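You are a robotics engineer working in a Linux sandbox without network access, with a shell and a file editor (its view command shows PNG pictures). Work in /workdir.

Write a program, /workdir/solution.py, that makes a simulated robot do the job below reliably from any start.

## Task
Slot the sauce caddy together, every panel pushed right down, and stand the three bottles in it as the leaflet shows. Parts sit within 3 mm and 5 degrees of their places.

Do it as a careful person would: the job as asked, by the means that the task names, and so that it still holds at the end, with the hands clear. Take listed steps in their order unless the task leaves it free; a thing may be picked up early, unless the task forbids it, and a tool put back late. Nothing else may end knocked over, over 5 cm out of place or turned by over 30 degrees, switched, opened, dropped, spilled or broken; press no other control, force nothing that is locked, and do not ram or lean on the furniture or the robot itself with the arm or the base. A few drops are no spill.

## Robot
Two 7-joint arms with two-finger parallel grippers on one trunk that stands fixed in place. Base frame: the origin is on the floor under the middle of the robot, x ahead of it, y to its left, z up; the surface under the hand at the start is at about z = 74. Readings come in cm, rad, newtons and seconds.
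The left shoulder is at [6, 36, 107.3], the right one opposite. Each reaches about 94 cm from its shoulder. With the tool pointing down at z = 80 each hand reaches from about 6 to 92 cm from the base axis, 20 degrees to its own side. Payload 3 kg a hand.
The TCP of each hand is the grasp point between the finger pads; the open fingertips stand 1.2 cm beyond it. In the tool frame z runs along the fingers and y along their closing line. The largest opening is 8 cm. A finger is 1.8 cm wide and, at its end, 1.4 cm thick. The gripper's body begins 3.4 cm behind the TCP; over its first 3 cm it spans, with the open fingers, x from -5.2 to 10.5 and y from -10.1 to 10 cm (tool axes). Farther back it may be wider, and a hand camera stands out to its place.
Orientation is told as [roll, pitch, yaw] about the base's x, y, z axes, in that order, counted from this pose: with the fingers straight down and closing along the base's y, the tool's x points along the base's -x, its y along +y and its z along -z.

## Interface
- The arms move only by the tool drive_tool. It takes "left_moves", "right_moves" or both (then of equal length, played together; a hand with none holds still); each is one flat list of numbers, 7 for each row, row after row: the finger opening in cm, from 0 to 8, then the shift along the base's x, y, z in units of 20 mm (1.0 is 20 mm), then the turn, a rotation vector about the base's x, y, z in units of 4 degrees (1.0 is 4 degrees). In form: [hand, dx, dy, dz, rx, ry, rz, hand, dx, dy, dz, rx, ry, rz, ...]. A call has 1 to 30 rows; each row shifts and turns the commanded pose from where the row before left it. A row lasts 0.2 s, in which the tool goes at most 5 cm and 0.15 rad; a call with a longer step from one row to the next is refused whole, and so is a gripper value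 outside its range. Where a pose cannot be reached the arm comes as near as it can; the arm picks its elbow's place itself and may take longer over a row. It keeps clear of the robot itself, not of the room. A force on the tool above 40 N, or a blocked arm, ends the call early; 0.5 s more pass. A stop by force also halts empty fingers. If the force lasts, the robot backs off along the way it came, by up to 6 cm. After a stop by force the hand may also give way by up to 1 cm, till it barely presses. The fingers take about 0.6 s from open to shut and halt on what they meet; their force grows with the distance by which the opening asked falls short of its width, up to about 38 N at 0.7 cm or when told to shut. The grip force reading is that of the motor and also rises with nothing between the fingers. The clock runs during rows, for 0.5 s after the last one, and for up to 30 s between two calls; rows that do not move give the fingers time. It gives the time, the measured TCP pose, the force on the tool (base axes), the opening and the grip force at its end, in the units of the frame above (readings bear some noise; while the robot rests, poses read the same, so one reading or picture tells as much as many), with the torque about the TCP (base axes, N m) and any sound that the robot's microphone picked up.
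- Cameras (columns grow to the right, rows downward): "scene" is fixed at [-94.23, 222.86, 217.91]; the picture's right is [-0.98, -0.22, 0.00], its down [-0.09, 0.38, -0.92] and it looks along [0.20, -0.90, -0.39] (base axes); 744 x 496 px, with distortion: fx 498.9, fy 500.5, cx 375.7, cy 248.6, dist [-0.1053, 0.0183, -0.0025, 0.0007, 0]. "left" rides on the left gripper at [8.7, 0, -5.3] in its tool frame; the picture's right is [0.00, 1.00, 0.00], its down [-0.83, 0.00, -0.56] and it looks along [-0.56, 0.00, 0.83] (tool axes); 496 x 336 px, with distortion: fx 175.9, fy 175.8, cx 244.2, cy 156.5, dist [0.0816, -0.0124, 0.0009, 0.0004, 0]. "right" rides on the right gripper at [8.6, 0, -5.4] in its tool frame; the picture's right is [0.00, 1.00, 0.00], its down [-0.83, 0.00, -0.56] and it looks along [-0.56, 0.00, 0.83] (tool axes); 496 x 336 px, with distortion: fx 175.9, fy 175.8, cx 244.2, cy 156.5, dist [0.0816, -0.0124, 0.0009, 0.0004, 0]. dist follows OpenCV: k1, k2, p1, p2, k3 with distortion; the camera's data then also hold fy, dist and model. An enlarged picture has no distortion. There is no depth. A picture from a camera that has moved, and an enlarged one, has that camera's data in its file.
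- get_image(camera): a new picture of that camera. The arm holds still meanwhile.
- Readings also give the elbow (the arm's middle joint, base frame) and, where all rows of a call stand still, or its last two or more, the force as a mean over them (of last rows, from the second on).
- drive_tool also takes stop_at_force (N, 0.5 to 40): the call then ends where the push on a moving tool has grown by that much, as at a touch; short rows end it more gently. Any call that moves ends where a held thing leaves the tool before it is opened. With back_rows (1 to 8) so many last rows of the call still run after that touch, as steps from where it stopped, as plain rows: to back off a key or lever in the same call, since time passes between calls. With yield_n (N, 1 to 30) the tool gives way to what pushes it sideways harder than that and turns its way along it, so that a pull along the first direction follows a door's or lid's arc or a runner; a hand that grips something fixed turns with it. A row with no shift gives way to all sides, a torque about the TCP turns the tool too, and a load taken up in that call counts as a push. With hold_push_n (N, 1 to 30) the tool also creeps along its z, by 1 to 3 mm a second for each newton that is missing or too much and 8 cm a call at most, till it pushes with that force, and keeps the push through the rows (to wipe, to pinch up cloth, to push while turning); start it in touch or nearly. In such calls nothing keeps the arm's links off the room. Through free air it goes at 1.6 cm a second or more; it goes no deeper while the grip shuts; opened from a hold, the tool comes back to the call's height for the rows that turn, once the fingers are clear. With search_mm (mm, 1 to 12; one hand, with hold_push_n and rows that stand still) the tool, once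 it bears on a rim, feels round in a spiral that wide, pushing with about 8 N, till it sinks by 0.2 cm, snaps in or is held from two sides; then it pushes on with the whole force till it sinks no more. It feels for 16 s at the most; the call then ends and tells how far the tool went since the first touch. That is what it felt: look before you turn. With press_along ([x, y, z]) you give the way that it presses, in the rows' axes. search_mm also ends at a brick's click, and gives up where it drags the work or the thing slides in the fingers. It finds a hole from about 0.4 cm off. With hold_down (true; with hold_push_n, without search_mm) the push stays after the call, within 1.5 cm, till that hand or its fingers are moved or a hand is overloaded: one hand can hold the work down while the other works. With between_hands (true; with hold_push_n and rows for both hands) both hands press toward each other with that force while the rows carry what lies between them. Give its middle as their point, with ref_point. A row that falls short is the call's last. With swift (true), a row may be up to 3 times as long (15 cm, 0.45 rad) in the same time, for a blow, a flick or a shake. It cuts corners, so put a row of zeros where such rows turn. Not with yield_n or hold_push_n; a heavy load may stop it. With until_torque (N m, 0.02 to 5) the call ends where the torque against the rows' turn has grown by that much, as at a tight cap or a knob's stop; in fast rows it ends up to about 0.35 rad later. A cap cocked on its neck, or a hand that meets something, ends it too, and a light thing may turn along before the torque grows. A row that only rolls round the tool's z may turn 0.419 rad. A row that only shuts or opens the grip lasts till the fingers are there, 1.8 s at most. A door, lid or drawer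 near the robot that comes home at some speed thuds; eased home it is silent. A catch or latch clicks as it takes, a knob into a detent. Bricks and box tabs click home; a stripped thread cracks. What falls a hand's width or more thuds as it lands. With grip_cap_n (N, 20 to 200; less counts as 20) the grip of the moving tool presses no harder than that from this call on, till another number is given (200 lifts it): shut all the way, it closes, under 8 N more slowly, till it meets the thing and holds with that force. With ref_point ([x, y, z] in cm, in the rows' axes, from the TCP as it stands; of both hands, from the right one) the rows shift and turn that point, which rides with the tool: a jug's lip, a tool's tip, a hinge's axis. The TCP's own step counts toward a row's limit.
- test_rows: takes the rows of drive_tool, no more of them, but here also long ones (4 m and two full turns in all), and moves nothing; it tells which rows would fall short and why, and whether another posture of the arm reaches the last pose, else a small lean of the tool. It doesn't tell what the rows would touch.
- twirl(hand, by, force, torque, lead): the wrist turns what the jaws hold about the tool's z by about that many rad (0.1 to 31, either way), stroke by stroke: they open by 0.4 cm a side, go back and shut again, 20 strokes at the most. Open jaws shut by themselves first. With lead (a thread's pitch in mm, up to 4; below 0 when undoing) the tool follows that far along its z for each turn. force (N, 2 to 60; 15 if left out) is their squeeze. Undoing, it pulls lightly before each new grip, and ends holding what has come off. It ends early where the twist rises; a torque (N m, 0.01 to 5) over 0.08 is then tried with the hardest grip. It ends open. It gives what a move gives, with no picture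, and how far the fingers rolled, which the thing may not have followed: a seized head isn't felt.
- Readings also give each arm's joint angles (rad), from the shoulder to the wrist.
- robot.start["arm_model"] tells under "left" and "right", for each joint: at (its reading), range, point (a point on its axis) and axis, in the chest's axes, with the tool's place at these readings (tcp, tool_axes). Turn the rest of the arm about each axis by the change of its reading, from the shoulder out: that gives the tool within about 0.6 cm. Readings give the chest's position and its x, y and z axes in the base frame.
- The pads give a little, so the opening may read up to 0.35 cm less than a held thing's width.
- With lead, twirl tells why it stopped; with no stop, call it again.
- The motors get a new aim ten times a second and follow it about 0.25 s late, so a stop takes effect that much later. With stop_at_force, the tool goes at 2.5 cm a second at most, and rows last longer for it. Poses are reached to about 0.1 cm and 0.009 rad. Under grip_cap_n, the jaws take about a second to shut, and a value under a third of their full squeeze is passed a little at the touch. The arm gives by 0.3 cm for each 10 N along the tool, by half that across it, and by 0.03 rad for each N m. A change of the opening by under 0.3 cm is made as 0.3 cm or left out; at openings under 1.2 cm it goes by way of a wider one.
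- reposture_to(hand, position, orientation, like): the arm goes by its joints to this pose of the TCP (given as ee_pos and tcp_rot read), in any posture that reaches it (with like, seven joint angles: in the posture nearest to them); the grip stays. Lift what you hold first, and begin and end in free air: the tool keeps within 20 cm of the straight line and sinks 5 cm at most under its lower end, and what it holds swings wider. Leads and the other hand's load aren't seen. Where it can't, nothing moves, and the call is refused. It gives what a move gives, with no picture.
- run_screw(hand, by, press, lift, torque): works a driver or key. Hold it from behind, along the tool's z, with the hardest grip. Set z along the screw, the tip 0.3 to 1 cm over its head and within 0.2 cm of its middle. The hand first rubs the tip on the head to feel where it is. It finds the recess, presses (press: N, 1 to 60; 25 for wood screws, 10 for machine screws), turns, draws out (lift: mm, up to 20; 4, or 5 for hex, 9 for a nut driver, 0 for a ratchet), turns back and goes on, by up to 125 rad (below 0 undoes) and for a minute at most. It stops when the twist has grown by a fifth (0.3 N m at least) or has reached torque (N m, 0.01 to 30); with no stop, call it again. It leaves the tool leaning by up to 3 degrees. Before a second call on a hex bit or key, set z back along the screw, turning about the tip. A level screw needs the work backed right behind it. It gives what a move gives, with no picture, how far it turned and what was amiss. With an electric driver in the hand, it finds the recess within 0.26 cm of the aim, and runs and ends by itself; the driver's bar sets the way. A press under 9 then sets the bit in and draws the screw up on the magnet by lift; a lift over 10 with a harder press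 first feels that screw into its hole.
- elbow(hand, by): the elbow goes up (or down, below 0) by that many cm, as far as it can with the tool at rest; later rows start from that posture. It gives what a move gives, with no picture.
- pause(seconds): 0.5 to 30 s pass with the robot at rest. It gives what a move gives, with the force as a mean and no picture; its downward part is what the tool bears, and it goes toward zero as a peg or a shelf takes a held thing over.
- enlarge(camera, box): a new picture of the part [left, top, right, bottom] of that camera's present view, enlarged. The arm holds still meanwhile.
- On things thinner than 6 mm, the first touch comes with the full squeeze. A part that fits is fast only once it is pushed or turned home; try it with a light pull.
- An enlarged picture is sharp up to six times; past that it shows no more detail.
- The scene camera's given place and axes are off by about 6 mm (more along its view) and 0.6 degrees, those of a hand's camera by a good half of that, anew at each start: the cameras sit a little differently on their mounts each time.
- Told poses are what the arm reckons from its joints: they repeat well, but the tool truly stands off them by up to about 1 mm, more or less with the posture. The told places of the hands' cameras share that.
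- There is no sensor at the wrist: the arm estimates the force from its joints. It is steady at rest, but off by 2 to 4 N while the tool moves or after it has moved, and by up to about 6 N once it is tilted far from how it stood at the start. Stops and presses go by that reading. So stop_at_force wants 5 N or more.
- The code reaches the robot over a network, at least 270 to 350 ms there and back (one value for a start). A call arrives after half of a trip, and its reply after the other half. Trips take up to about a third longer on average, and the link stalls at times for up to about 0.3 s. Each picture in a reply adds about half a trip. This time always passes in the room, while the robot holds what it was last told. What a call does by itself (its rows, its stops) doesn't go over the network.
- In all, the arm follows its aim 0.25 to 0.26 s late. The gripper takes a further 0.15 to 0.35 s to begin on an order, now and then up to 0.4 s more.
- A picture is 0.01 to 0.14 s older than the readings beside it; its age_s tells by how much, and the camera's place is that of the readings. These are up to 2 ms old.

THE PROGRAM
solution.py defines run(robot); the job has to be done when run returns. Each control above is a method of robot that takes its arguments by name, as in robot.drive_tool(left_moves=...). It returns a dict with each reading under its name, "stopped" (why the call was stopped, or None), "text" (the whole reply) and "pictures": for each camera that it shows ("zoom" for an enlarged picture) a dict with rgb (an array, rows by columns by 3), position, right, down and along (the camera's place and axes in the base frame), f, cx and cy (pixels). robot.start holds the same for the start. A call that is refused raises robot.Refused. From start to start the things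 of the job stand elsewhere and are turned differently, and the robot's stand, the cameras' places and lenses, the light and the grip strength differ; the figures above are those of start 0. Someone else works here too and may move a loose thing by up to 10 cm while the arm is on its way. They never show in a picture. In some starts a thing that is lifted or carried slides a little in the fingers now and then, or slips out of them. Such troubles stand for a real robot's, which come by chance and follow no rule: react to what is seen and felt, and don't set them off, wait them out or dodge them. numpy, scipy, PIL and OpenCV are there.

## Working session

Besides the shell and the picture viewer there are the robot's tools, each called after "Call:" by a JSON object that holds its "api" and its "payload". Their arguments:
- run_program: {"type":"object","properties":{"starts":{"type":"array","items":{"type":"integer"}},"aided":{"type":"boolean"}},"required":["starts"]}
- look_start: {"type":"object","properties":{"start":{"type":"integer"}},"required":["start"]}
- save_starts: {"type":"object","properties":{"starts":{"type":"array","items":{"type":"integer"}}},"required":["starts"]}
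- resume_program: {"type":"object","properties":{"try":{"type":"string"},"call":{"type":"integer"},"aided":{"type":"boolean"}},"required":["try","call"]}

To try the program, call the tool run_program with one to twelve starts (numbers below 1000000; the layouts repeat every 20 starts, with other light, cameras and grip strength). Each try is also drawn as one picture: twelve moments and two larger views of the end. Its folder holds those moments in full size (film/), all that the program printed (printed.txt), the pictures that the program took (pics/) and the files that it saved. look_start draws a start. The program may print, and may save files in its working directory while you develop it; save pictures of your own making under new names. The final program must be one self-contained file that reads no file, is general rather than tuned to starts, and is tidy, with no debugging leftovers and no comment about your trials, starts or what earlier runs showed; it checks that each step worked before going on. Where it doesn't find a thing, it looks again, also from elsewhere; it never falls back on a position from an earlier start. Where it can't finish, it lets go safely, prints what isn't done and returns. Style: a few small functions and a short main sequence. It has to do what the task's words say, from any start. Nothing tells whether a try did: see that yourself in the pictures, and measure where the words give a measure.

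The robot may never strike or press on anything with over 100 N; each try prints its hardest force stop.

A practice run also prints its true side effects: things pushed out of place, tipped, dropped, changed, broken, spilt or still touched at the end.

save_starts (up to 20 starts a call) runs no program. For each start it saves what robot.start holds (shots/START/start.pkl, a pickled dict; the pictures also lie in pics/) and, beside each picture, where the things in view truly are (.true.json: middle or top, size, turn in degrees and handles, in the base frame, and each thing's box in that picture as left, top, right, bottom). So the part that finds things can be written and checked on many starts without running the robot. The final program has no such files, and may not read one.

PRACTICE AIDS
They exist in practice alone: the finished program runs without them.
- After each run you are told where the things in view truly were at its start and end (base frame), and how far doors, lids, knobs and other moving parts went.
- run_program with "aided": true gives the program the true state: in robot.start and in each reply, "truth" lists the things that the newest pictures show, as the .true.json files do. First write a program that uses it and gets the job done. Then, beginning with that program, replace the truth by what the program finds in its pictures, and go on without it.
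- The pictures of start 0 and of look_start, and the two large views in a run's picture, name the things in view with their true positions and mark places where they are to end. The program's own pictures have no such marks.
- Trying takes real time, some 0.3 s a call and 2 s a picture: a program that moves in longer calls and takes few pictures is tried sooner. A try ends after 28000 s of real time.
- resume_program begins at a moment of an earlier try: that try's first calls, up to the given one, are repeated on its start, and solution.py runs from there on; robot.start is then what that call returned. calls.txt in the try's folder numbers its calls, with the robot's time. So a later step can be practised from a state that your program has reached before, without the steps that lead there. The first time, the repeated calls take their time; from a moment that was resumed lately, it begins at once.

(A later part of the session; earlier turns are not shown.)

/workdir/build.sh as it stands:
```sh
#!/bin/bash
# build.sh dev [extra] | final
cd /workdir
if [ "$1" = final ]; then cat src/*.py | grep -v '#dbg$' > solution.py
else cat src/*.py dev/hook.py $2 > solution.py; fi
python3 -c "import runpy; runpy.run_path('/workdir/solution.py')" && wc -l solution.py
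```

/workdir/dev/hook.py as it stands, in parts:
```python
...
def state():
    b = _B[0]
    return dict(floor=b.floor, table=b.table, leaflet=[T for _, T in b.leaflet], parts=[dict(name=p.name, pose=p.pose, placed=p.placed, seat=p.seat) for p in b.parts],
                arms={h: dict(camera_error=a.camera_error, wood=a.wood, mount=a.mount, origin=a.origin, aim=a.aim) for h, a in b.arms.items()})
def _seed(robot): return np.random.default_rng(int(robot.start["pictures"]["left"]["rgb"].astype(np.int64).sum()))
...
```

```bash
cd /workdir && cat src/b1_view.py src/b2_search.py
```

```text
# ---------------------------------------------------------------- pictures and fitting

EDGE_CONTRAST = 0.06
TINT_TOLERANCE = 0.13


class View:
    """One picture of a hand's camera."""

    def __init__(self, picture, arm):
        self.arm, self.opening = arm, arm.width
        self.told = np.eye(4)
        self.told[:3] = np.column_stack([picture[k] for k in ("right", "down", "along", "position")])
        self.focal = np.array([picture["f"], picture.get("fy", picture["f"])])
        self.centre = np.array([picture["cx"], picture["cy"]]) - 0.5
        self.dist = picture.get("dist", np.zeros(5))
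        self.image = cv2.GaussianBlur(picture["rgb"].astype(np.float32), (0, 0), 0.8) + 15

    @property
    def camera(self):
        return self.told @ self.arm.camera_error

    @property
    def hand(self):
        return self.told @ inv(self.arm.mount)

    def project(self, points, camera=None):
        """Pixel positions; those of points far outside the view are set to lie off the picture."""
        local = apply(inv(self.camera if camera is None else camera), points)
        depth = np.maximum(local[..., 2], 0.01)
        x, y = np.clip(local[..., 0] / depth, -2, 2), np.clip(local[..., 1] / depth, -1.4, 1.4)
        k1, k2, p1, p2, k3 = self.dist
        r2 = x * x + y * y
        gain = 1 + r2 * (k1 + r2 * (k2 + r2 * k3)) + 2 * (p1 * y + p2 * x)
        return np.stack([x * gain + p2 * r2, y * gain + p1 * r2], -1) * self.focal + self.centre

    def within(self, pixels):
        return np.all((pixels > 3) & (pixels < np.array(self.image.shape[1::-1]) - 4), axis=-1)

    def sample(self, pixels, image=None):
        """The picture's colours, or another image's, at a two-dimensional array of pixel positions."""
        return cv2.remap(self.image if image is None else image, pixels.astype(np.float32), None,
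                         cv2.INTER_LINEAR, borderMode=cv2.BORDER_REPLICATE)

    def tint(self, samples):
        """Red and blue against green, counted from the floor's wood as this camera shows it."""
        return np.log(samples[..., ::2] / samples[..., 1:2]) - self.arm.wood

    def sees(self, points, solids):
        """Which points lie in the picture and are hidden by neither the solids nor the hand."""
        rays = self.camera[:3, 3] - points
        length = norm(rays, axis=1, keepdims=True)
        steps = np.minimum(np.r_[0.12, 0.25:20:0.35], length - 1) / length
        path = points[:, None] + rays[:, None] * steps[..., None]
        clear = distance(solids, path).min(1) > -0.02 if solids else True
        hand = fingers(self.hand, self.opening) + [(PALM[0], self.hand)]
        path = self.camera[:3, 3] - rays[:, None] * (np.minimum(np.arange(5, 13, 0.4), length - 0.2) / length)[..., None]
        return self.within(self.project(points)) & clear & (distance(hand, path).min(1) > 0.05)


class Outline:
    """The edges that a view should show of a shape at a pose, and those found across them."""

    def __init__(self, view, shape, T, solids, reach):
        points, directions = shape.edges(apply(inv(T), view.camera[:3, 3])[0])
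        points, directions = apply(T, points), directions @ T[:3, :3].T
        seen = view.sees(points, solids + [(shape, T)])
        self.view, self.points, self.reach = view, points[seen], reach
        self.pixels = view.project(self.points)
        tangent = unit(view.project(self.points + 0.01 * directions[seen]) - self.pixels)
        self.normals = tangent[:, ::-1] * [1, -1]
        self.strength = self.contrast = np.zeros((0, 2 * reach + 1))
        if seen.any():
            across = self.pixels[:, None] + self.normals[:, None] * np.arange(-reach - 1, reach + 2)[:, None]
            strip = np.mean([view.sample(across + t * tangent[:, None]) for t in (-1.5, 0, 1.5)], axis=0)
            self.strength = norm(strip[:, 2:] - strip[:, :-2], axis=2)
            self.contrast = norm(np.log(strip[:, 2:] / strip[:, :-2]), axis=2)

    def shifts(self, motions):
        """How many pixels each edge point goes across its edge under each rigid motion."""
        return ((self.view.project(apply(motions, self.points)) - self.pixels) * self.normals).sum(-1)

    def peaks(self):
        """For each step across the edges, a weight from 0 to 1 for a picture edge being there."""
        s = np.pad(self.strength, ((0, 0), (1, 1)), mode="edge")
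        crest = (self.strength > s[:, :-2]) & (self.strength > s[:, 2:])
        return crest * self.contrast ** 2 / (self.contrast ** 2 + EDGE_CONTRAST ** 2)

    def support(self, motions, blur):
        """How well the picture's edges bear out each motion."""
        steps = np.arange(-self.reach, self.reach + 1)
        near = np.exp(-0.5 * ((steps[:, None] - steps) / blur) ** 2)
        spread = (self.peaks()[:, None] * near).max(2)
        index = np.clip(np.rint(self.shifts(motions)).astype(int) + self.reach, 0, 2 * self.reach)
        spread[:, [0, -1]] = 0
        return spread[np.arange(len(spread)), index].sum(1)

    def offsets(self):
        """Offset in pixels of the likeliest picture edge at each point, and its weight."""
        steps = np.arange(-self.reach, self.reach + 1)
        weights = self.peaks() * np.exp(-0.5 * (steps / 2.0) ** 2)
        rows, best = np.arange(len(weights)), np.clip(weights.argmax(1), 1, 2 * self.reach - 1)
        a, b, c = (self.strength[rows, best + i] for i in (-1, 0, 1))
        return steps[best] + np.clip((c - a) / (2 * np.maximum(2 * b - a - c, 1e-6)), -1, 1), weights[rows, best]


def fit(views, shape, T, spread, solids=(), frame=None, swell=0.0):
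    """Move a shape from T, by up to spread in the axes of frame, till its edges match the views.

    It may seem thicker or thinner along its y by the share swell. Returns the pose and the share
    of the expected edges that the pictures show.
    """
    frame = T if frame is None else frame
    spread, solids = np.array(spread, float), list(solids)
    rng = np.random.default_rng(0)
    for scale, reach, blur in ((1.0, 50, 3.0), (0.4, 22, 2.0), (0.15, 10, 1.2)):
        outlines = [Outline(view, shape, T, solids, reach) for view in views]
        tries = rng.uniform(-scale, scale, (2500, 6)) * np.linspace(0, 1, 2500)[:, None] ** 0.3
        motions = frame @ poses(tries * spread) @ inv(frame)
        best = motions[np.argmax(sum(o.support(motions, blur) for o in outlines))]
        T, frame = best @ T, best @ frame
    for _ in range(3):
        outlines = [Outline(view, shape, T, solids, 4) for view in views]
        offsets, weights = np.hstack([o.offsets() for o in outlines])
        if len(offsets) < 12:
            return T, 0.0
        probes = np.r_[frame @ poses(np.diag(spread) / 100) @ inv(frame), [T @ np.diag([1, 1 + swell / 100, 1, 1]) @ inv(T)]]
        slopes = np.hstack([o.shifts(probes) for o in outlines]).T * 100
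        step = least_squares(lambda q: np.r_[weights * (slopes @ q - offsets), 2 * q], np.zeros(7),
                             loss="cauchy", f_scale=0.5).x
        motion = frame @ pose(*step[:6] * spread) @ inv(frame)
        T, frame = motion @ T, motion @ frame
    return T, float(np.mean(weights * (np.abs(slopes @ step - offsets) < 1.2)))


def calibrate(arm, views, floor):
    """Find how the camera sits on its mount from views of the floor, and return the floor's pose."""
    seen_at = [fit([view], FLOOR, floor, (1.2, 1.2, 0.6, 2, 1, 1))[0] for view in views]
    values = np.r_[six(arm.camera_error), six(floor)[:4]]
    for _ in range(3):
        outlines = [Outline(view, FLOOR, T, [], 4) for view, T in zip(views, seen_at)]
        found = [(o, apply(inv(T), o.points), *o.offsets()) for o, T in zip(outlines, seen_at)]

        def misses(q):
            error, T = pose(*q[:6]), pose(*q[6:])
            return np.concatenate([q[:6]] + [
                weights * (((o.view.project(apply(T, points), o.view.told @ error) - o.pixels) * o.normals).sum(1) - offsets)
                for o, points, offsets, weights in found])

        values = least_squares(misses, values, loss="cauchy", f_scale=0.5).x
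        arm.camera_error, seen_at = pose(*values[:6]), [pose(*values[6:])] * len(views)
    return seen_at[0]


# ---------------------------------------------------------------- searching

GRID, CELL = 0.2, 0.5


def likeness(tints, tint):
    return np.exp(-0.5 * ((tints - tint) ** 2).sum(-1) / TINT_TOLERANCE ** 2).astype(np.float32)


def tints(views, shape, T, solids=()):
    """The tints that the views show where they should show the shape."""
    points = apply(T, shape.filling(0.8))
    seen = [view.project(points[view.sees(points, list(solids))]) for view in views]
    return np.vstack([np.zeros((0, 2))] + [v.tint(v.sample(p[None]))[0] for v, p in zip(views, seen) if len(p)])


def oriented(image, contrast):
    """The directions of an image's edges as doubled angles, of length one where they are strong."""
    gx, gy = (np.atleast_3d(cv2.Sobel(image, -1, *d, scale=0.25)) for d in ((1, 0), (0, 1)))
    xx, yy, xy = (gx * gx).sum(2), (gy * gy).sum(2), (gx * gy).sum(2)
    return np.dstack([xx - yy, 2 * xy]) / (xx + yy + contrast ** 2)[..., None]


def level_grid(low, high, z):
    x, y = np.meshgrid(*map(np.arange, low, high, [GRID] * 2))
    return np.dstack([x, y, np.full(x.shape, z)])


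def overlay(views, grid):
    """The edges and the tint that the views show, on average, at the points of a level grid."""
    total, weights = 0, 1e-6
    for view in views:
        pixels, rays = view.project(grid), grid - view.camera[:3, 3]
        image = view.sample(pixels)
        weight = (view.within(pixels) * -rays[..., 2] / norm(rays, axis=2) ** 2)[..., None]
        total, weights = total + weight * np.dstack([oriented(np.log(image), 0.1), view.tint(image)]), weights + weight
    return (total / weights).astype(np.float32)


def candidates(views, shape, rest, levels, tint, turns, low, high):
    """The likeliest poses of a shape that rests like the pose rest, anywhere from low to high.

    Its level sections at the given heights are matched, at each turn, with the overlaid views.
    """
    radius = np.ceil(np.abs(apply(rest, shape.filling(2))[:, :2]).max()) + 1.5
    grids = [level_grid(np.array(low) - radius, np.array(high) + radius, z) for z in levels]
    layers = [overlay(views, grid) for grid in grids]
    scores = []
    for turn in turns:
        edges = colour = 0
        for z, layer in zip(levels, layers):
            gap = shape.distance(apply(inv(pose(yaw=turn) @ rest), level_grid([-radius] * 2, [radius + 0.01] * 2, z)))
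            inside = cv2.GaussianBlur((gap < 0.01).astype(np.float32), (0, 0), 0.7)
            kernel = oriented(inside, 0.4)
            edges += cv2.matchTemplate(layer[..., :2].copy(), kernel / (kernel ** 2).sum(), cv2.TM_CCORR)
            colour += cv2.matchTemplate(likeness(layer[..., 2:], tint), inside / inside.sum(), cv2.TM_CCORR)
        scores.append(edges * colour / len(levels) ** 2)
    turn = np.argmax(scores, axis=0)
    return [pose(low[0] + c * GRID, low[1] + r * GRID, 0, turns[turn[r, c]]) @ rest
            for r, c in summits(np.max(scores, axis=0), 11)]


def volume(views, grid, tint):
    """What the views show at the points of a grid in space, on average.

    Returns a matrix Q for each point, with d Q d high where an edge runs along d, and how like
    the tint the point looks.
    """
    points = grid.reshape(len(grid), -1, 3)
    edges, colour, count = 0, 0, 0
    for view in views:
        pixels = view.project(points)
        seen = view.within(pixels)
        slopes = np.stack([view.project(points + 0.1 * axis) - pixels for axis in np.eye(3)], -1)
        slopes /= norm(slopes, axis=(2, 3), keepdims=True) + 1e-9
        found = view.sample(pixels, cv2.GaussianBlur(oriented(np.log(view.image), 0.1), (0, 0), 1))
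        tensors = found[..., [[0, 1], [1, 0]]] * [[-2, -2], [-2, 2]] * seen[..., None, None]
        edges += np.swapaxes(slopes, -1, -2) @ tensors @ slopes
        colour, count = colour + seen * likeness(view.tint(view.sample(pixels)), tint), count + seen
    count = np.maximum(count, 3).reshape(grid.shape[:3])
    return edges.reshape(*count.shape, 9) / count[..., None], colour.reshape(count.shape) / count


def tumbled(views, shape, tint, solids, middle, size=60, levels=12):
    """The likeliest poses of a panel that lies or leans any way round, near a point of the table."""
    centred = inv(pose(*shape.middle))
    flat, direction = shape.square_sides(1.0)
    rim, upward = apply(centred, shape.solid(flat, 0)), (direction[:, 0] == 0).astype(int)
    inner = shape.filling(2) * (1, 0, 1)
    inner = apply(centred, np.unique(inner[shape.flat_distance(inner[:, ::2]) < -0.7], axis=0))
    border = int(norm(rim, axis=1).max() / CELL) + 1
    corner = middle + CELL * np.array([-size / 2, -size / 2, 1])
    cells = np.indices((levels + 2 * border, size + 2 * border, size + 2 * border)).transpose(1, 2, 3, 0)
    grid = corner + CELL * (cells[..., ::-1] - (border, border, 0))
    free = distance(solids, grid.reshape(-1, 3)).reshape(grid.shape[:3]) > 0.3
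    edges, colour = volume(views, grid, tint)
    edges, colour = (edges * free[..., None]).astype(np.float32), (colour * free).astype(np.float32)
    best, winners = np.zeros((size, size)), np.tile(np.eye(4), (size, size, 1, 1))
    for angles in itertools.product(range(0, 360, 6), range(-30, 31, 6), range(6, 180, 12)):
        T = pose(0, 0, 0, *angles)
        T[2, 3] = -apply(T, rim)[:, 2].min()
        at_rim, at_inner = ([np.s_[z:z + levels, y:y + size, x:x + size] for x, y, z in
                             np.rint(apply(T, p) / CELL).astype(int) + (border, border, 0)] for p in (rim, inner))
        runs = [edges[:max(w[0].stop for w in at_rim)] @ np.outer(d, d).ravel().astype(np.float32) for d in T[:3, ::2].T]
        scores = sum(runs[u][window] for window, u in zip(at_rim, upward)) * sum(colour[window] for window in at_inner)
        better = scores.max(0) > best
        best[better], winners[better] = scores[:, better].max(0), T
        winners[better, 2, 3] += CELL * scores[:, better].argmax(0)
    return [pose(*corner + CELL * np.array([c, r, 0])) @ winners[r, c] @ centred for r, c in summits(best, 3)]


def summits(scores, width):
    """Row and column of the six highest local peaks."""
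    peaks = np.argwhere(scores == cv2.dilate(scores, np.ones((width, width))))
    return peaks[np.argsort(-scores[tuple(peaks.T)])[:6]]
```

```bash
cd /workdir && cat src/d_bench.py src/e_plan.py
```

```text
# ---------------------------------------------------------------- what stands where

MATCH = 0.5

# The ways in which each shape may rest: its pose over the table, the heights of its telling
# sections, and the turns to try.
RESTS = {FLOOR: [(pose(z=0.7), [1.39], range(-180, 0, 3))],
         CROSS: [(pose(z=2.0), [7.2], range(-90, 90, 3))],
         RAIL: [(pose(z=0.9), [6.45], range(0, 180, 2))],
         HANDLE: [(pose(z=0.9), [6.45, 14.05], range(0, 180, 2))],
         BOTTLE: [(pose(z=0.5), [4, 7, 10, 12], [0]),
                  *[(pose(z=z, pitch=90), [z], range(0, 360, 10)) for z in (2.4, 3.4)]]}

# Places to look from: ahead of a point, outward of it, height over the table, yaw and pitch.
OVER_MIDDLE = [[(0, 14, 32, 0, 5), (4, 0, 32, 0, 5)], [(-5, -8, 30, 0, 0), (12, 4, 34, 0, 10)]]
OVER_SIDE = [[(-12, 22, 30, 0, 0), (-10, 36, 30, 0, 0), (2, 32, 32, 0, 5)],
             [(6, 45, 32, 0, 10), (6, 18, 32, 0, 10), (-14, 30, 28, 0, 10)]]
ROUND_FLOOR = [(-10, -2, 22, 15, -18), (1, 0, 24, -45, 15), (0, 4, 22, -90, 0), (-4, -8, 22, 0, 0), (-4, 10, 22, 0, 0)]
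ROUND_SPOT = [(-10, -12, 22, 15, -10), (-12, 0, 22, 0, -10), (-10, 12, 22, -15, -10),
              (4, 12, 24, -45, 15), (4, 0, 26, 0, 20), (4, -12, 24, 30, 15)]


class Part:
    """A part of the kit: what it looks like, where it is and where on the floor it belongs."""

    def __init__(self, name, shape, tint, side, seat):
        self.name, self.shape, self.tint, self.side, self.seat = name, shape, tint, side, seat
        self.points = shape.filling(0.6)
        self.symmetries = [pose(yaw=turn) for turn in range(0, 360, 15 if shape is BOTTLE else 180)]
        self.width = 3.9 if shape is BOTTLE else 0.6
        self.short = 1.2 if shape is RAIL else 0  # the fingers must let go this far above the seat
        self.pose = self.stood = self.lost_at = None
        self.placed = self.done = False

    def lose(self, T):
        """Note that the part is no longer at this pose."""
        self.pose, self.placed, self.lost_at = None, False, apply(T, [self.shape.middle])[0, :2]


def kit():
    """The parts in the leaflet's order, with their seats in the floor's frame."""
    z = FLOOR_THICKNESS / 2
    return [*[Part("divider panel", CROSS, (0, 0.02), "left", pose(x, 0, z, 90)) for x in (3.4, -3.4)],
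            *[Part("end panel", CROSS, (0.29, 0.04), "left", pose(x, 0, z, 90)) for x in (10.2, -10.2)],
            Part("handle panel", HANDLE, (0, 0.03), "right", pose(0, 0, z)),
            *[Part("side rail", RAIL, (-0.19, 0.28), "right", pose(0, y, z)) for y in (6.2, -6.2)],
            Part("ketchup bottle", BOTTLE, (0.67, 0.21), "left", pose(-6.8, -3.1, z)),
            Part("mustard bottle", BOTTLE, (0.07, -0.3), "left", pose(0, -3.1, z)),
            Part("mayonnaise bottle", BOTTLE, (-0.09, 0.18), "left", pose(6.8, -3.1, z))]


def upright(T):
    return T[2, 2] > 0.99999


def match(views, part, T, solids):
    """Fit a resting part near T; returns how well edges and tint bear it out, and its pose."""
    middle = apply(T, [part.shape.middle])[0]
    if part.shape is BOTTLE:
        spread, frame = (1, 1, 0.6, 0 if upright(T) else 8, 0, 0), pose(*middle)
    elif upright(T):
        spread, frame = (1, 1, 0, 3, 0, 0), pose(*middle)
    else:
        spread, frame = (0.6, 0.6, 0.6, 4, 4, 8), T @ pose(*part.shape.middle)
    T, share = fit(views, part.shape, T, spread, solids, frame)
    seen = tints(views, part.shape, T, solids)
    return share * min(1, likeness(seen, part.tint).mean() / 0.4) if len(seen) else 0, T


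class Bench:
    """All that is known of the table and the things on it."""

    def __init__(self, robot):
        self.arms = {side: Arm(robot, side) for side in ("left", "right")}
        self.parts, self.floor, self.table = kit(), None, 74.0
        self.leaflet, self.racks, self.misses = [], [], []

    @property
    def safe(self):
        """The height from which on nothing stands in the way."""
        return self.table + 17.5

    def other(self, arm):
        return self.arms["left" if arm.side == "right" else "right"]

    def holder(self, part):
        return next((arm for arm in self.arms.values() if arm.part is part), None)

    def free_arm(self, point):
        """The empty arm that is nearest to a point of the table."""
        return min(self.arms.values(), key=lambda arm: (arm.part is not None, norm(point - arm.shoulder[:2])))

    def loose(self):
        return [p for p in self.parts if p.pose is not None and not p.placed]

    def missing(self):
        return [p for p in self.parts if p.pose is None and not p.placed and not self.holder(p)]

    def caddy(self):
        return Group([(FLOOR, np.eye(4))] + [(p.shape, p.seat) for p in self.parts if p.placed])

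    def solids(self, but=None):
        """The caddy and all loose parts but one."""
        return [(self.caddy(), self.floor)] + [(p.shape, p.pose) for p in self.loose() if p is not but]

    def obstacles(self, but=None):
        """Points on all things but one."""
        return Group(self.solids(but) + self.leaflet + self.racks).filling(0.6)

    def use(self, arm):
        """Get the other arm out of this one's way."""
        other = self.other(arm)
        parked = pose(36, 50 * other.outward, self.table + 34)
        if apart(other.aim, parked)[0] > 1:
            other.travel(parked, self.safe)
        return arm

    def look_from(self, arm, places, around):
        """Pictures from places around a point, each moved in till the arm gets there with room to spare."""
        views = []
        for ahead, outward, height, yaw, pitch in places:
            hand = pose(around[0] + ahead, around[1] + outward * arm.outward, self.table + height, yaw * arm.outward, pitch)
            hand = arm.above(hand, self.safe)
            for share in np.arange(0, 1, 0.04):
                T = pose(*share * ((48, 20 * arm.outward) - hand[:2, 3])) @ hand
                room = distance(self.leaflet, apply(T, np.r_[HAND_CORNERS, FINGERTIPS])).min() if self.leaflet else np.inf
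                if room > 4 and arm.FOLDED < arm.stretch(T) < arm.STRETCHED - 3 and self.use(arm).reaches(T):
                    arm.travel(T, self.safe)
                    break
            views.append(arm.look())
        return views

    def find_caddy(self, arm):
        """Search the table for the floor with all that is on it so far."""
        (rest, levels, turns), caddy = RESTS[FLOOR][0], self.caddy()
        levels = np.add(levels + [FLOOR_THICKNESS + PANEL_HEIGHT - 0.4] * (len(caddy.solids) > 1), self.table)
        for places in OVER_MIDDLE:
            views = self.look_from(arm, places, (47, 0))
            found = candidates(views, caddy, raised(rest, self.table), levels, (0, 0), turns, (32, -30), (85, 30))
            if self.floor is not None:
                found.append(self.floor)
            T, share = max((fit(views, caddy, T, (0.8, 0.8, 0.6, 3, 0, 0)) for T in found), key=lambda f: f[1])
            dbg("find_caddy", T, share)  #dbg
            if share > MATCH:
                if any(p.placed for p in self.parts) and T[:3, 0] @ self.floor[:3, 0] < 0:
                    T = T @ pose(yaw=180)
                self.floor = T
                return
        raise Trouble("the caddy's floor is not to be seen")

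    def calibrate(self, arm):
        """Look at the floor from all sides to learn how the arm's camera sits and shows colours."""
        for _ in range(3):
            self.find_caddy(arm)
            views = self.look_from(arm, ROUND_FLOOR, self.floor[:2, 3])
            self.floor = calibrate(arm, views, self.floor)
            shares = [fit([view], FLOOR, self.floor, [0.01] * 6)[1] for view in views]
            dbg("calibrated", arm.camera_error, self.floor, np.array(shares))  #dbg
            if min(shares) > MATCH:
                arm.wood = arm.wood + np.median(tints(views, FLOOR, self.floor), axis=0)
                self.table = self.floor[2, 3] - FLOOR_THICKNESS / 2
                return views
            arm.camera_error = np.eye(4)
        raise Trouble(f"the {arm.side} camera's views of the floor do not agree")

    def find_leaflet(self, views):
        """Note where the leaflet stands behind the floor, for the hands to keep off it."""
        x, y = self.floor[:2, 3]
        found = candidates(views, LEAFLET, pose(z=self.table + 0.2, roll=-29), np.add([0.3, 4, 8], self.table),
                           (-0.13, 0.19), range(-120, -60, 2), (x + 5, y - 25), (x + 40, y + 25))
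        T, share = max((fit(views, LEAFLET, T, (1.5, 1, 0.1, 2, 0, 1)) for T in found), key=lambda f: f[1])
        dbg("leaflet", T, share)  #dbg
        if share > MATCH:
            self.leaflet = [(LEAFLET, T)]

    def search(self, views, part, middle, reach, fallen=False):
        """Look for a part in the views, at places around the middle that no other part takes up."""
        found = [T for rest, levels, turns in RESTS[part.shape]
                 for T in candidates(views, part.shape, raised(rest, self.table), np.add(levels, self.table),
                                     part.tint, turns, np.subtract(middle, reach), np.add(middle, reach))]
        if fallen and part.shape is not BOTTLE:
            found += tumbled(views, part.shape, part.tint, self.solids(), np.r_[middle, self.table])
        found = sorted((match(views, part, T, self.solids()) for T in found), key=lambda f: -f[0])
        others = [(shape, raised(T, -0.7)) for shape, T in self.solids()]
        core = 0.7 * part.points + 0.3 * part.shape.middle
        for share, T in found:
            if share > MATCH and np.mean(distance(others, apply(T, core)) < 0.5) < 0.15:
                dbg("search", part.name, T, share, np.array([f[0] for f in found[:5]]), true(part, T))  #dbg
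                part.pose = T
                return
        dbg("search", part.name, "NOT FOUND", np.array([f[0] for f in found[:5]]))  #dbg

    def survey(self, arm):
        """Find the parts that stand ready on this arm's side of the floor, and their racks."""
        wanted, (x, y) = [p for p in self.parts if p.side == arm.side], self.floor[:2, 3]
        for part in wanted:
            part.lost_at = np.array([x, y + 28 * arm.outward])
        for places in OVER_SIDE:
            if any(part.pose is None for part in wanted):
                views = self.look_from(arm, places, (x, y))
                for part in wanted:
                    if part.pose is None:
                        self.search(views, part, (x, y + 25 * arm.outward), (30, 40))
        self.racks += [(RACKS[p.shape], pose(*p.pose[:2, 3], self.table + BOARD_THICKNESS, six(p.pose)[3]))
                       for p in wanted if p.pose is not None and p.shape in RACKS]

    def review(self, views, but=None):
        """Measure anew the loose parts that the views show well, and note those that have gone."""
        for part in self.loose():
            points = apply(part.pose, part.points[::7])
            near = [v for v in views if norm(points - v.camera[:3, 3], axis=1).max() < 42]
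            shown = [v for v in near if v.sees(points, self.solids(part)).mean() > 0.5]
            if shown and part is not but:
                share, T = match(shown, part, part.pose, self.solids(part))
                dbg("  review", part.name, len(shown), share, apart(T, part.pose)[0])  #dbg
                if share < MATCH - 0.15:
                    part.lose(part.pose)
                elif len(shown) > 1:
                    part.pose = T

    def hunt(self, part):
        """Look for a lost part from all sides where it was last, then farther and farther off."""
        for shift in (0, 0), (0, 22), (0, -22), (-16, 0), (16, 0), (0, 40), (0, -40):
            middle = part.lost_at + shift
            views = self.look_from(self.free_arm(middle), ROUND_SPOT, middle)
            self.review(views)
            self.search(views, part, middle, 22, fallen=True)
            if part.pose is not None:
                return
        raise Trouble(f"the {part.name} is not to be seen")


# ---------------------------------------------------------------- choosing a grip

Grip = namedtuple("Grip", "pose width dislike")  # pose: that of the hand in the part's frame

SHOVE = 4.0

# Where a panel that lies on its side can be pinched by two edges: x, z, the turn of the closing
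# line from the panel's z, and the width there.
PINCHES = {CROSS: [(0, 2.8, 0, 5.6), (3.1, 2.25, 0, 6.7), (5.5, 2.8, 0, 5.6), (6.8, 2.8, 0, 5.6), (3.1, -1.15, 90, 2.4)],
           RAIL: [(x, 2.8, 0, 5.6) for x in (0, 1.5, 5.5, 8)],
           HANDLE: [(8.9, 2.8, 0, 5.6), (0, 12.25, 0, 1.95), (2, 12.25, 0, 1.95)]}


def seat_grips(part):
    """The grips with which a part can go to its place."""
    offsets, height, leans = {BOTTLE: ([0], CAP_GRIP, [0, -15, -30]),
                              CROSS: ([0, -2, 2, -3.1, 3.1, -4.4, 4.4], 4.3, [0, -12, 12, -30, 30]),
                              HANDLE: ([-2.6], 12.2, [0, -15, -30]),
                              RAIL: ([-8.3], 4.7, [-15, -30])}[part.shape]
    return [Grip(pose(x, 0, height, pitch=lean), part.width, abs(x) / 6) for x in offsets for lean in leans]


def fallen_grips(part):
    """The grips by which a part that lies on its side can be taken up."""
    if part.shape is BOTTLE:
        return [Grip(pose(z=CAP_GRIP - 0.15, pitch=lean), part.width, 0) for lean in (-45, -55, -35, 60)]
    grips = []
    for (x, z, turn, width), side, flip, lean, bite in itertools.product(
            PINCHES[part.shape], (1, -1), (0, 180), (0, -20, 20, -40, 40), (0.45, 1.1)):
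        height = 1.2 * np.cos(np.radians(lean)) + abs(np.sin(np.radians(lean))) - bite
        hand = pose(side * x, 0, z, 0, turn, 90) @ pose(0, 0, height, flip, lean)
        grips.append(Grip(hand, width, x / 3 - bite + 1.1))
    return grips


def opening(grip):
    return min(8, grip.width + 2)


def crowding(bench, hand, opened, points):
    """How close the hand comes to the points and the table on its way in, as a cost."""
    points = np.vstack([points[norm(points - hand[:3, 3], axis=1) < 24], [(0, 0, 0)]])
    room = distance([solid for by in (0, 3, 6) for solid in body(backed(hand, by))], points).min()
    room = min(room, apply(hand, HAND_CORNERS)[:, 2].min() - bench.table)
    slack = distance([solid for by in (0.5, 2, 4) for solid in fingers(backed(hand, by), opened)], points).min()
    tips = apply(backed(hand, 0.5), FINGERTIPS * (1, opened / 10 + 0.1, 1))
    if room < 0.4 or slack < 0.05 or tips[:, 2].min() < bench.table:
        return np.inf
    return 4 * max(0, 2 - room) ** 2 + 8 * max(0, 0.5 - slack) ** 2


def strain(bench, arm, hand, opened, points):
    """How awkward a pose of the hand is: twisted, stretched, leaning or close to things."""
    x, y, _, yaw, pitch, roll = arm.unwound(hand)
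    twist = yaw - np.degrees(np.arctan2(y - arm.shoulder[1], x - arm.shoulder[0])) + 25 * arm.outward
    stretch = max(arm.stretch(hand), arm.stretch(arm.above(hand, bench.safe + 1)))
    if hand[2, 2] < 0.42 or abs(twist) > 160 or not arm.FOLDED < stretch < arm.STRETCHED:
        return np.inf
    awkward = (twist / 100) ** 2 + (pitch / 25) ** 2 + (roll / 20) ** 2 + (max(0, stretch - 60) / 8) ** 2
    return awkward + crowding(bench, hand, opened, points)


def seats(bench, part):
    """The poses, one for each way round, in which a part may sit in its place."""
    return [bench.floor @ part.seat @ pose(yaw=turn) for turn in range(0, 360, 90 if part.shape is BOTTLE else 180)]


def best_target(bench, arm, part, hold, targets, points):
    """The target that suits an arm best which holds the part at the pose hold, and its cost."""
    return cheapest((strain(bench, arm, raised(T @ hold, part.short), part.width + 1.2, points), T) for T in targets)


def takes(bench, arm, part):
    """The grips that an arm may take a panel over with, disliked by how they suit its seat."""
    points, grips = bench.obstacles(part), []
    for grip in seat_grips(part):
        cost = min(30, best_target(bench, arm, part, grip.pose, seats(bench, part), points)[0])
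        grips += [Grip(S @ grip.pose, grip.width, grip.dislike + cost) for S in part.symmetries]
    return grips


def meetings(bench, giver, hold, grips):
    """For each grip of the other hand, the cost of a hand-over and the part's pose for it.

    The two hands meet over the table's middle, each leaning to its own side by the same angle.
    """
    hand = Group(body(hold) + fingers(hold, 5.6)).filling(1.0)
    for grip in grips:
        a, b = hold[:3, 2], grip.pose[:3, 2]
        if norm(a - b) > 0.95:
            up, side = unit(a + b), unit(a - b) * giver.outward
            T = pose(48, 0, bench.safe + 10)
            T[:3, :3] = np.cross(side, up), side, up
            T = T @ pose(*-(hold[:3, 3] + grip.pose[:3, 3]) / 2)
            cost = grip.dislike + strain(bench, giver, T @ hold, 0, hand[:0])
            if cost < np.inf:
                yield cost + strain(bench, bench.other(giver), T @ grip.pose, opening(grip), apply(T, hand)), T, grip


def plan(bench, part, grips, onward, points):
    """Choose an arm and one of the grips; onward tells the cost and the part's pose of what follows."""
    picks, options = [], []
    for arm, grip in itertools.product(bench.arms.values(), grips):
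        for S in part.symmetries:
            hand = part.pose @ S @ grip.pose
            tried = sum(apart(hand, T)[0] < 1.2 and apart(hand, T)[1] < 10 for T in bench.misses)
            cost = strain(bench, arm, hand, opening(grip), points) + grip.dislike + (arm.side != part.side) + 6 * tried
            if cost < np.inf:
                picks.append((cost, arm, grip, S))
    sequels = {}
    for cost, arm, grip, S in sorted(picks, key=lambda pick: pick[0]):
        if (arm, id(grip)) not in sequels and len(sequels) < 60:
            sequels[arm, id(grip)] = onward(arm, grip.pose)
        more, target = sequels.get((arm, id(grip)), (np.inf, None))[:2]
        if more < np.inf:
            options.append((cost + more, arm, grip, part.pose @ S, target))
    for cost, arm, grip, source, target in sorted(options, key=lambda option: option[0])[:15]:
        if bench.use(arm).reaches(*[T for end in (source, target) for T in (arm.above(end @ grip.pose, bench.safe), end @ grip.pose)]):
            part.pose = source
            dbg("plan", part.name, arm.side, cost, "grip", grip.pose, "pick", source @ grip.pose, "place", target @ grip.pose, len(picks), len(options))  #dbg
            return arm, grip, target
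    return None


def plan_move(bench, part, grips, targets):
    """A way for one hand to take the part to one of the targets, or None."""
    points = bench.obstacles(part)
    return plan(bench, part, grips, lambda arm, hold: best_target(bench, arm, part, hold, targets, points), points)


def plan_hand_over(bench, part):
    """A way for one hand to take a panel up and pass it to the other, or None."""
    grips = {arm: takes(bench, bench.other(arm), part) for arm in bench.arms.values()}

    def onward(arm, hold):
        return cheapest(meetings(bench, arm, hold, grips[arm]))

    return (plan(bench, part, seat_grips(part), onward, bench.obstacles(part))
            or plan(bench, part, fallen_grips(part), onward, bench.obstacles()))


def shoves(bench, part):
    """Ways to push a fallen panel away from tall things: cost, arm, and the hand at start and end."""
    points, with_part = bench.obstacles(part), bench.obstacles()
    tall = cKDTree(points[points[:, 2] > bench.table + 4])
    nearest = min(T[0, 3] for _, T in bench.racks) - 6  # the table reaches at least this far in
    flat, direction = part.shape.square_sides(1.8)
    for spot, side in zip(flat, direction[:, ::-1] * (1, -1)):
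        spot, inside = apply(part.pose, part.shape.solid([spot, spot - side], 0))
        way = unit((inside - spot) * (1, 1, 0))
        moved = apply(pose(*SHOVE * way) @ part.pose, part.points)
        blocked = distance(bench.solids(part) + bench.racks + bench.leaflet, moved).min() < -0.5
        if blocked or moved[:, 0].mean() < nearest or abs(spot[2] - inside[2]) > 0.6:
            continue
        gain = np.minimum(tall.query(moved)[0], 10).mean()
        skew = norm(np.cross(way, moved.mean(0) - spot))
        for arm, turn, lean in itertools.product(bench.arms.values(), (0, 90, 180, 270), (0, -25, 25)):
            hand = pose(*spot - 2.4 * way, np.degrees(np.arctan2(way[1], way[0])) + turn, lean)
            start = hand @ pose(z=1.2)
            start = raised(start, spot[2] - 0.35 - apply(start, FINGERTIPS * (1, 0.2, 1))[:, 2].min())
            end = pose(*(SHOVE + 1.2) * way) @ start
            cost = strain(bench, arm, start, 0, with_part) + strain(bench, arm, end, 0, points)
            yield cost + skew - 6 * gain, arm, start, end
```

```bash
cd /workdir && cat src/f_work.py; cat dev/mkresume.py dev/x_data.py dev/digest.py; ls runs
```

```text
# ---------------------------------------------------------------- the steps

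def take(bench, arm, part, grip, solids):
    """Check from above that the part is still there, go in and grip it."""
    arm.opening, views = opening(grip), []
    arm.travel(arm.above(backed(part.pose @ grip.pose, 10), bench.safe), bench.safe)
    for height in (4.2, 0):
        views.append(arm.look())
        share, T = match(views, part, part.pose, solids)
        dbg("  pick view", T, share, "true", true(part, T))  #dbg
        if share < MATCH:
            part.lose(part.pose)
            raise Trouble(f"the {part.name} is no longer where it was")
        part.pose = T
        if height:
            look_about(bench, views, part)
            arm.go(backed(T @ grip.pose, 8), backed(T @ grip.pose, height))
    hand = part.pose @ grip.pose
    if arm.drive(backed(hand, 3), backed(hand, 1), step=1, stop_at_force=8):
        arm.feel(hand, 6, 0.2)
    arm.grip(0)
    if abs(arm.width - grip.width) > 0.35:
        bench.misses.append(hand)
        arm.release()
        part.lose(part.pose)
        raise Trouble(f"the fingers did not close on the {part.name}")
    arm.part, arm.held, arm.span, part.pose = part, inv(grip.pose), grip.width, None


def look_about(bench, views, part):
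    """Make sure that the things around a part stand where they stood."""
    known = len(bench.loose())
    bench.review(views, but=part)
    if len(bench.loose()) < known:
        raise Trouble(f"something near the {part.name} has been moved")


def pick(bench, arm, part, grip):
    """Grip a resting part and lift it clear."""
    if upright(part.pose):
        part.stood = part.pose
    take(bench, arm, part, grip, bench.solids(part))
    measure_hold(arm, arm.look())
    arm.go(raised(arm.aim, 3), step=1.5)


def measure_hold(arm, view):
    """Find how the held part lies in the fingers, also if it has slid or swung there."""
    part, expected = arm.part, view.hand @ arm.held
    if not arm.holds():
        raise Trouble(f"the {part.name} slipped out of the fingers")
    swing = 0.3 if part.shape is BOTTLE and expected[2, 2] > 0.999 else 8
    T, share = fit([view], part.shape, expected, (0.8, 0.1, 0.8, 0.5, swing, 0.05), frame=view.hand, swell=0.05)
    if share < MATCH:
        frames = [view.hand @ pose(z=z, pitch=turn) for z in (0, -1.2) for turn in (0, -12, 12, -26, 26, -45, 45)]
        T, share = max([(T, share + 0.1)] + [fit([view], part.shape, frame @ arm.held, (0.8, 0.1, 0.8, 0.5, 10, 0.05), frame=frame)
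                                             for frame in frames], key=lambda f: f[1])
    arm.held = inv(view.hand) @ T
    dbg("  held", arm.held, share, "true", true(part, T))  #dbg


def hand_over(bench, giver):
    """Pass the held panel to the other hand, which takes it by its top edge."""
    part, taker = giver.part, bench.other(giver)
    bench.use(giver).go(giver.above(giver.aim, bench.safe))
    measure_hold(giver, giver.look())
    hold = inv(giver.held)
    options = sorted(meetings(bench, giver, hold, takes(bench, taker, part)), key=lambda option: option[0])
    for cost, T, grip in options[:10]:
        if cost < np.inf and giver.reaches(T @ hold) and taker.reaches(backed(T @ grip.pose, 10), T @ grip.pose):
            dbg("meeting", cost, T @ hold, T @ grip.pose, grip.pose)  #dbg
            giver.travel(T @ hold, bench.safe)
            measure_hold(giver, giver.look())
            part.pose = giver.measured @ giver.held
            take(bench, taker, part, grip, body(giver.measured) + fingers(giver.measured, giver.width))
            giver.release()
            giver.go(giver.aim @ pose(z=6))
            measure_hold(taker, taker.look())
            return
    raise Trouble(f"the hands find no way to pass the {part.name} on")


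def carry(bench, arm, goal):
    """Take the held part to above the goal, as low over the things on the way as is safe."""
    points = bench.obstacles()
    for height in np.linspace(bench.table + 5, bench.safe, 9):
        ends = arm.crossing(goal, height)
        room = [distance(body(T) + [(arm.part.shape, T @ arm.held)], points[points[:, 2] > height - 2]).min()
                for T in arm.way(ends, 2, 8)]
        if min(room) > np.clip(min(room[0], room[-1]) - 0.01, 0.8, 1.9):
            break
    dbg("  carry", height - bench.table, min(room))  #dbg
    arm.go(*ends)


def inspect(bench, arm):
    """Measure, in one picture, how the part lies in the fingers and where the caddy stands."""
    view = arm.look()
    measure_hold(arm, view)
    measure_caddy(bench, view, [(arm.part.shape, view.hand @ arm.held)])


def measure_caddy(bench, view, solids):
    floor, share = fit([view], bench.caddy(), bench.floor, (0.8, 0.8, 0.05, 3, 0, 0), bench.solids()[1:] + solids)
    dbg("  floor", floor, share)  #dbg
    if share < MATCH:
        raise Trouble("the caddy is no longer where it was")
    bench.floor = floor


def lower(arm, height, force, step=0.4):
    """Go straight down till the hand is at the height or bears on something; returns what is left."""
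    arm.feel(raised(arm.aim, height - arm.aim[2, 3]), force, step)
    return arm.measured[2, 3] - height


def sweep(arm, reach):
    """Press the part on lightly and move it from side to side, for it to drop into its slots."""
    pressed = raised(arm.aim, -0.3)
    arm.drive(*[pressed @ pose(y=side * reach) for side in (0, 1, -1, 0)], step=0.07)


def insert(bench, arm, seat):
    """Carry the held part to its seat (in the floor's frame) and push it in."""
    part = arm.part
    entry = TAB if part.shape is CROSS else PANEL_HEIGHT
    carry(bench, arm, raised(bench.floor @ seat @ inv(arm.held), entry + 3))
    inspect(bench, arm)
    for _ in range(5):
        arm.go(raised(bench.floor @ seat @ inv(arm.held), entry + 1.5))
        inspect(bench, arm)
        hand = bench.floor @ seat @ inv(arm.held)
        arm.go(raised(hand, entry + 0.5))
        dbg("  aim", hand, "off", inv(bench.floor @ seat) @ arm.measured @ arm.held)  #dbg
        height = hand[2, 3] + (part.short or -0.5)
        left = lower(arm, height, 7)
        for reach in (0.2, 0.4):
            if left > 0.9 and arm.holds():
                sweep(arm, reach)
                left = lower(arm, height, 9)
        dbg("  left", left)  #dbg
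        if not arm.holds():
            raise Trouble(f"the {part.name} slipped out of the fingers")
        if left < 0.9:
            return
    raise Trouble(f"the {part.name} does not go in")


def make_room(bench, arm):
    """Draw the caddy nearer, by the panel just set in it, if a seat is out of reach or close to the leaflet."""
    points = Group(bench.leaflet).filling(0.6) if bench.leaflet else np.zeros((0, 3))

    def cost(pull):
        return pull / 2 + max(min(best_target(bench, bench.arms[part.side], part, grip.pose,
                                              [pose(-pull) @ T for T in seats(bench, part)], points)[0]
                                  for grip in seat_grips(part)) for part in bench.parts if not part.placed)

    if cost(0) > 5:
        drawn = pose(-min((0, 1.5, 3, 4.5), key=cost))
        dbg("  make room", drawn)  #dbg
        arm.go(drawn @ raised(arm.aim, 0.1), step=0.4)
        bench.floor = drawn @ bench.floor


def press(bench, arm, part):
    """Push a seated panel right down with shut fingers, and feel that it stands no higher than it should."""
    xs, top = {CROSS: ([3.1, -3.1], PANEL_HEIGHT), HANDLE: ([0], 13.2), RAIL: ([10.2, -10.2], PANEL_HEIGHT)}[part.shape]
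    points, proud = bench.obstacles(), []
    bench.use(arm).grip(0)
    for x in xs:
        hands = [bench.floor @ part.seat @ pose(x, 0, top + 1.2, yaw) for yaw in (0, 90, 180, 270)]
        cost, hand = cheapest((strain(bench, arm, raised(T, 0.3), 0, points) + apart(T, arm.aim)[1] / 60, T) for T in hands)
        if cost < np.inf:
            near = part.shape is CROSS and apart(hand, arm.aim)[0] < 9 and apart(hand, arm.aim)[1] < 15
            arm.travel(raised(hand, 0.8 + part.short), hand[2, 3] if near else bench.safe)
            for force in (14, 28):
                height = lower(arm, hand[2, 3] - 1.2, force, 0.2) - 1.2
                if height < 0.25:
                    break
            proud.append(height)
            arm.go(raised(hand, 2))
    dbg("  proud", np.array(proud))  #dbg
    if not proud or np.abs(proud).max() > 0.4:
        raise Trouble(f"the {part.name} is not felt to be right down")


def check_bottle(bench, arm, part):
    """Look whether the bottle stands in the middle of its compartment; if not, it counts as loose again."""
    part.lose(bench.floor @ part.seat)
    view = arm.look()
    measure_caddy(bench, view, [(BOTTLE, bench.floor @ part.seat)])
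    T, share = fit([view], BOTTLE, bench.floor @ part.seat, (0.8, 0.8, 0.05, 0, 0, 0), bench.solids())
    off = apart(T, bench.floor @ part.seat)[0]
    dbg("  bottle", inv(bench.floor) @ T, share, off, true(part, T))  #dbg
    if share < MATCH:
        raise Trouble(f"the {part.name} is not seen to stand in its place")
    part.pose, part.placed = T, off < 0.22
    if not part.placed:
        raise Trouble(f"the {part.name} stands {off * 10:.0f} mm off its place")


def set_down(bench, arm, target):
    """Put the held part down at a pose outside the caddy."""
    part = arm.part
    bench.use(arm).travel(arm.above(target @ inv(arm.held), bench.safe), bench.safe)
    measure_hold(arm, arm.look())
    arm.go(raised(target @ inv(arm.held), 3))
    lower(arm, arm.aim[2, 3] - 4, 6)
    part.pose = target
    arm.release()


def stand_up(bench, part):
    """Stand a lying bottle up where it stood before, or else where its middle lies."""
    x, y, z = apply(part.pose, [(0, 0, 6)])[0]
    spot = pose(x, y, z - 2.4) if part.stood is None else part.stood
    way = plan_move(bench, part, fallen_grips(part), [spot @ S for S in part.symmetries])
    if not way:
        raise Trouble(f"no grip on the lying {part.name} leaves the hand room")
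    arm, grip, target = way
    pick(bench, arm, part, grip)
    set_down(bench, arm, target)


def shove(bench, part):
    """Push a fallen panel, with shut fingers, to where there is more room for a grip."""
    cost, arm, start, end = min(shoves(bench, part), key=lambda option: option[0], default=[np.inf] * 4)
    if cost == np.inf:
        raise Trouble(f"no grip on the {part.name} leaves the hand room")
    dbg("shove", cost, arm.side, start, end)  #dbg
    arm.opening = 0
    bench.use(arm).travel(raised(start, 4), bench.safe)
    arm.feel(raised(start, 1), 8, 1)
    if arm.feel(start, 6, 0.2) < 0.7:
        arm.go(raised(arm.aim, 0.15))
        arm.feel(raised(end, arm.aim[2, 3] - end[2, 3]), 12, 0.5)
        arm.go(pose(*0.1 * (start - end)[:3, 3]) @ arm.aim)
    part.lose(part.pose)
    bench.hunt(part)


def fetch(bench, part):
    """Take a part up, if possible so that the same hand can set it in its place."""
    if part.shape is BOTTLE and not upright(part.pose):
        stand_up(bench, part)
    for _ in range(4):
        way = plan_move(bench, part, seat_grips(part), seats(bench, part))
        if not way and part.shape is not BOTTLE:
            way = plan_hand_over(bench, part)
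        if way:
            return pick(bench, way[0], part, way[1])
        if upright(part.pose):
            break
        shove(bench, part)
    raise Trouble(f"no grip on the {part.name} leaves the hand room")


def ready(bench, part):
    """Get the part into a hand that can set it in its place; returns the arm and the seat."""
    for _ in range(4):
        if not bench.holder(part):
            fetch(bench, part)
        arm = bench.use(bench.holder(part))
        cost, target = best_target(bench, arm, part, inv(arm.held), seats(bench, part), bench.obstacles())
        dbg("  seat", cost)  #dbg
        if cost < np.inf and arm.span == part.width and arm.reaches(arm.above(target @ inv(arm.held), bench.safe), target @ inv(arm.held)):
            return arm, inv(bench.floor) @ target
        if part.shape is BOTTLE:
            set_down(bench, arm, part.stood)
        else:
            hand_over(bench, arm)
    raise Trouble(f"neither hand gets the {part.name} to its place")


def place(bench, part):
    """Put a part in its place and check that it sits there."""
    for lost in bench.missing():
        bench.hunt(lost)
    arm = bench.arms[part.side]
    if not part.placed:
        arm, seat = ready(bench, part)
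        insert(bench, arm, seat)
        part.placed = True
        if part.shape is CROSS:
            make_room(bench, arm)
        arm.release()
    if part.shape is BOTTLE:
        check_bottle(bench, arm, part)
    else:
        press(bench, arm, part)


def recover(bench):
    """After a mishap, find out what the hands still hold, get them clear and find the caddy anew."""
    for arm in bench.arms.values():
        if arm.part:
            arm.grip(0)
            arm.part.pose = None
            if not arm.holds():
                arm.part.lose(arm.measured @ arm.held)
                arm.part = None
        arm.go(arm.above(arm.aim, bench.safe), step=1.5)
    bench.find_caddy(bench.free_arm(bench.floor[:2, 3]))


def persist(bench, part):
    """Try a part up to five times."""
    for attempt in range(5):
        try:
            if attempt:
                recover(bench)
            place(bench, part)
            part.done = True
            return
        except Trouble as trouble:
            print(f"Setback: {trouble}.")
            dbg("TROUBLE", trouble)  #dbg
    raise Trouble(f"five tries at the {part.name} failed")


def clear_hands(bench):
    """Put down what the hands still hold, and move both away from the work."""
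    for arm in bench.arms.values():
        if arm.holds():
            lower(arm, bench.table, 6)
            arm.release()
    for arm in bench.arms.values():
        bench.use(arm)


def run(robot):
    bench = Bench(robot)
    try:
        for side in ("right", "left"):
            views = bench.calibrate(bench.arms[side])
            if not bench.leaflet:
                bench.find_leaflet(views)
            bench.survey(bench.arms[side])
        for part in bench.parts:
            dbg("=====", part.name)  #dbg
            persist(bench, part)
    except (Trouble, robot.Refused) as trouble:
        print(f"Stopped: {trouble}. Not done:", ", ".join(p.name for p in bench.parts if not p.done))
    clear_hands(bench)
# mkresume.py RUN PICINDEX [stop_after_part] -> dev/x_resume.py : restores what was known at that picture
import sys,pickle,base64
L=pickle.load(open('/workdir/runs/'+sys.argv[1]+'/log.pkl','rb')); i=int(sys.argv[2])
blob=base64.b64encode(pickle.dumps((L[20]['state'],L[i]['state']))).decode()
open('/workdir/dev/x_resume.py','w').write('''
import base64
_S0, _S1 = _pk.loads(base64.b64decode("%s"))
def _run(robot):
    b = Bench(robot); st = _S1; b.floor = st["floor"]; b.table = st["table"]; b.leaflet = [(LEAFLET, T) for T in st["leaflet"]]
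    for p, q, q0 in zip(b.parts, st["parts"], _S0["parts"]):
        p.pose = q["pose"]; p.placed = p.done = q["placed"]
        if q0["pose"] is not None and p.shape in RACKS: b.racks.append((RACKS[p.shape], pose(*q0["pose"][:2, 3], b.table + 0.9, six(q0["pose"])[3])))
        if q0["pose"] is not None and upright(q0["pose"]): p.stood = q0["pose"]
    for h, a in b.arms.items(): s = st["arms"][h]; a.camera_error = s["camera_error"]; a.wood = s["wood"]; a.mounts = [six(s["mount"])] * 9
    for p in b.missing(): p.lost_at = b.arms[p.side].measured[:2, 3]
    for p in [p for p in b.parts if not p.placed][:%d]:
        dbg("=====", p.name); persist(b, p)
    clear_hands(b)
'''%(blob,int(sys.argv[3]) if len(sys.argv)>3 else 1))

def _setup(robot):
    rng = _seed(robot); _DROP.update(part=int(rng.choice([0, 1, 1, 1, 2, 2, 3])), share=rng.uniform(0.05, 1), at=1e9)
_SETUP.append(_setup)
_carry = Bench.carry
def _carry2(self, arm, goal):
    if _DROP and self.parts.index(arm.part) == _DROP["part"]:
        _DROP["at"] = _DROP["share"] * (norm(goal[:3, 3] - arm.aim[:3, 3]) + 4); dbg("drop", _DROP)
    _carry(self, arm, goal)
Bench.carry = _carry2
def recover(bench, part):
    arm = bench.arms[part.side]; arm.part = None; at = arm.measured[:2, 3]; arm.opening = 8
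    dbg("DATA from", len(_PICS), at)
    bench.look_from(arm, [(-10,-12,22,15,-10), (-12,0,22,0,-10), (-10,12,22,-15,-10), (0,6,22,-90,0), (4,12,24,-45,15), (4,0,26,0,20), (4,-12,24,30,15), (0,-4,22,70,0)], at)
    raise SystemExit
_run2 = _run
def _run(robot):
    try: _run2(robot)
    except SystemExit: pass
import sys,re,glob
for pat in sys.argv[1:]:
  for f in sorted(glob.glob('/workdir/runs/'+pat+'*/log.txt')):
    print('#####',f.split('/')[-2]); line=''
    for l in open(f):
        l=re.sub(r'\s+',' ',l.strip()).replace('[ ','[').replace(' ]',']').replace('-0. ','0 ').replace('0. ','0 ')
        tag,_,r=l.partition(' ')
        if r.startswith(('drive','pic ','pick view','find_caddy','leaflet','floor ','aim','calibrated','test_rows')):
            if r.startswith('drive') and 'STOP' in r and 'stop_at_force' not in r: line+=' !!'+r[:200]
            if r.startswith('test_rows'): line+='T'
            continue
        if r.startswith('search'):
            m=re.findall(r'\[([^\]]*)\]',r); q=[float(x) for x in m[-1].split()]
            if q[0]<.62: line+=' <%s %.2f>'%(r.split()[1],q[0])
        elif r.startswith('====='): print(line); line=tag+' '+r[6:10]
        elif r.startswith('plan'): m=re.search(r'(left|right) (\S+) grip \[(\S+) \S+ \S+ \S+ (\S+)',r); line+=' %s c%s x%s l%s'%(m[1][0],m[2],m[3],m[4])
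        elif r.startswith('held'): m=re.search(r'\[(\S+) \S+ (\S+) \S+ (\S+) \S+\] (\S+)',r); line+=' h(%s %s %s|%s)'%m.groups()
        elif r.startswith('left'): line+=' L'+r[5:]
        else: line+=' '+(tag+' ' if 'TROUBLE' in r or not r else '')+r[:160]
    print(line)
002_start1
003_start0
004_start3
005_start3
006_start3
007_start3
008_start3
009_start3
010_start3
011_start5
011_start8
012_start0
012_start16
012_start4
013_start3
014_start3
015_start3
016_start0
016_start18
016_start5
016_start6
017_start1
017_start10
017_start2
017_start4
017_start6
017_start7
017_start8
017_start9
018_start20
018_start21
018_start22
018_start23
018_start24
018_start25
018_start27
018_start28
018_start29
018_start30
018_start31
018_start32
019_start28
```

```bash
cd /workdir && sed -i 's/ origin=a.origin,//' dev/hook.py && ./build.sh dev dev/x_resume.py && tail -3 runs/018_start28/calls.txt; sed -n 76,82p runs/018_start28/calls.txt | cut -c1-160; ls runs/018_start28
```

```text
1473 solution.py
93 220.1 s get_image
94 223.1 s drive_tool
95 223.5 s get_image
76 191.1 s get_image
77 192.7 s drive_tool
78 195.8 s drive_tool
79 197.7 s drive_tool
80 200.3 s drive_tool
81 200.7 s get_image
82 203.1 s drive_tool
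calls.txt
film
film.png
log.pkl
log.txt
pics
printed.txt
solution.py
```

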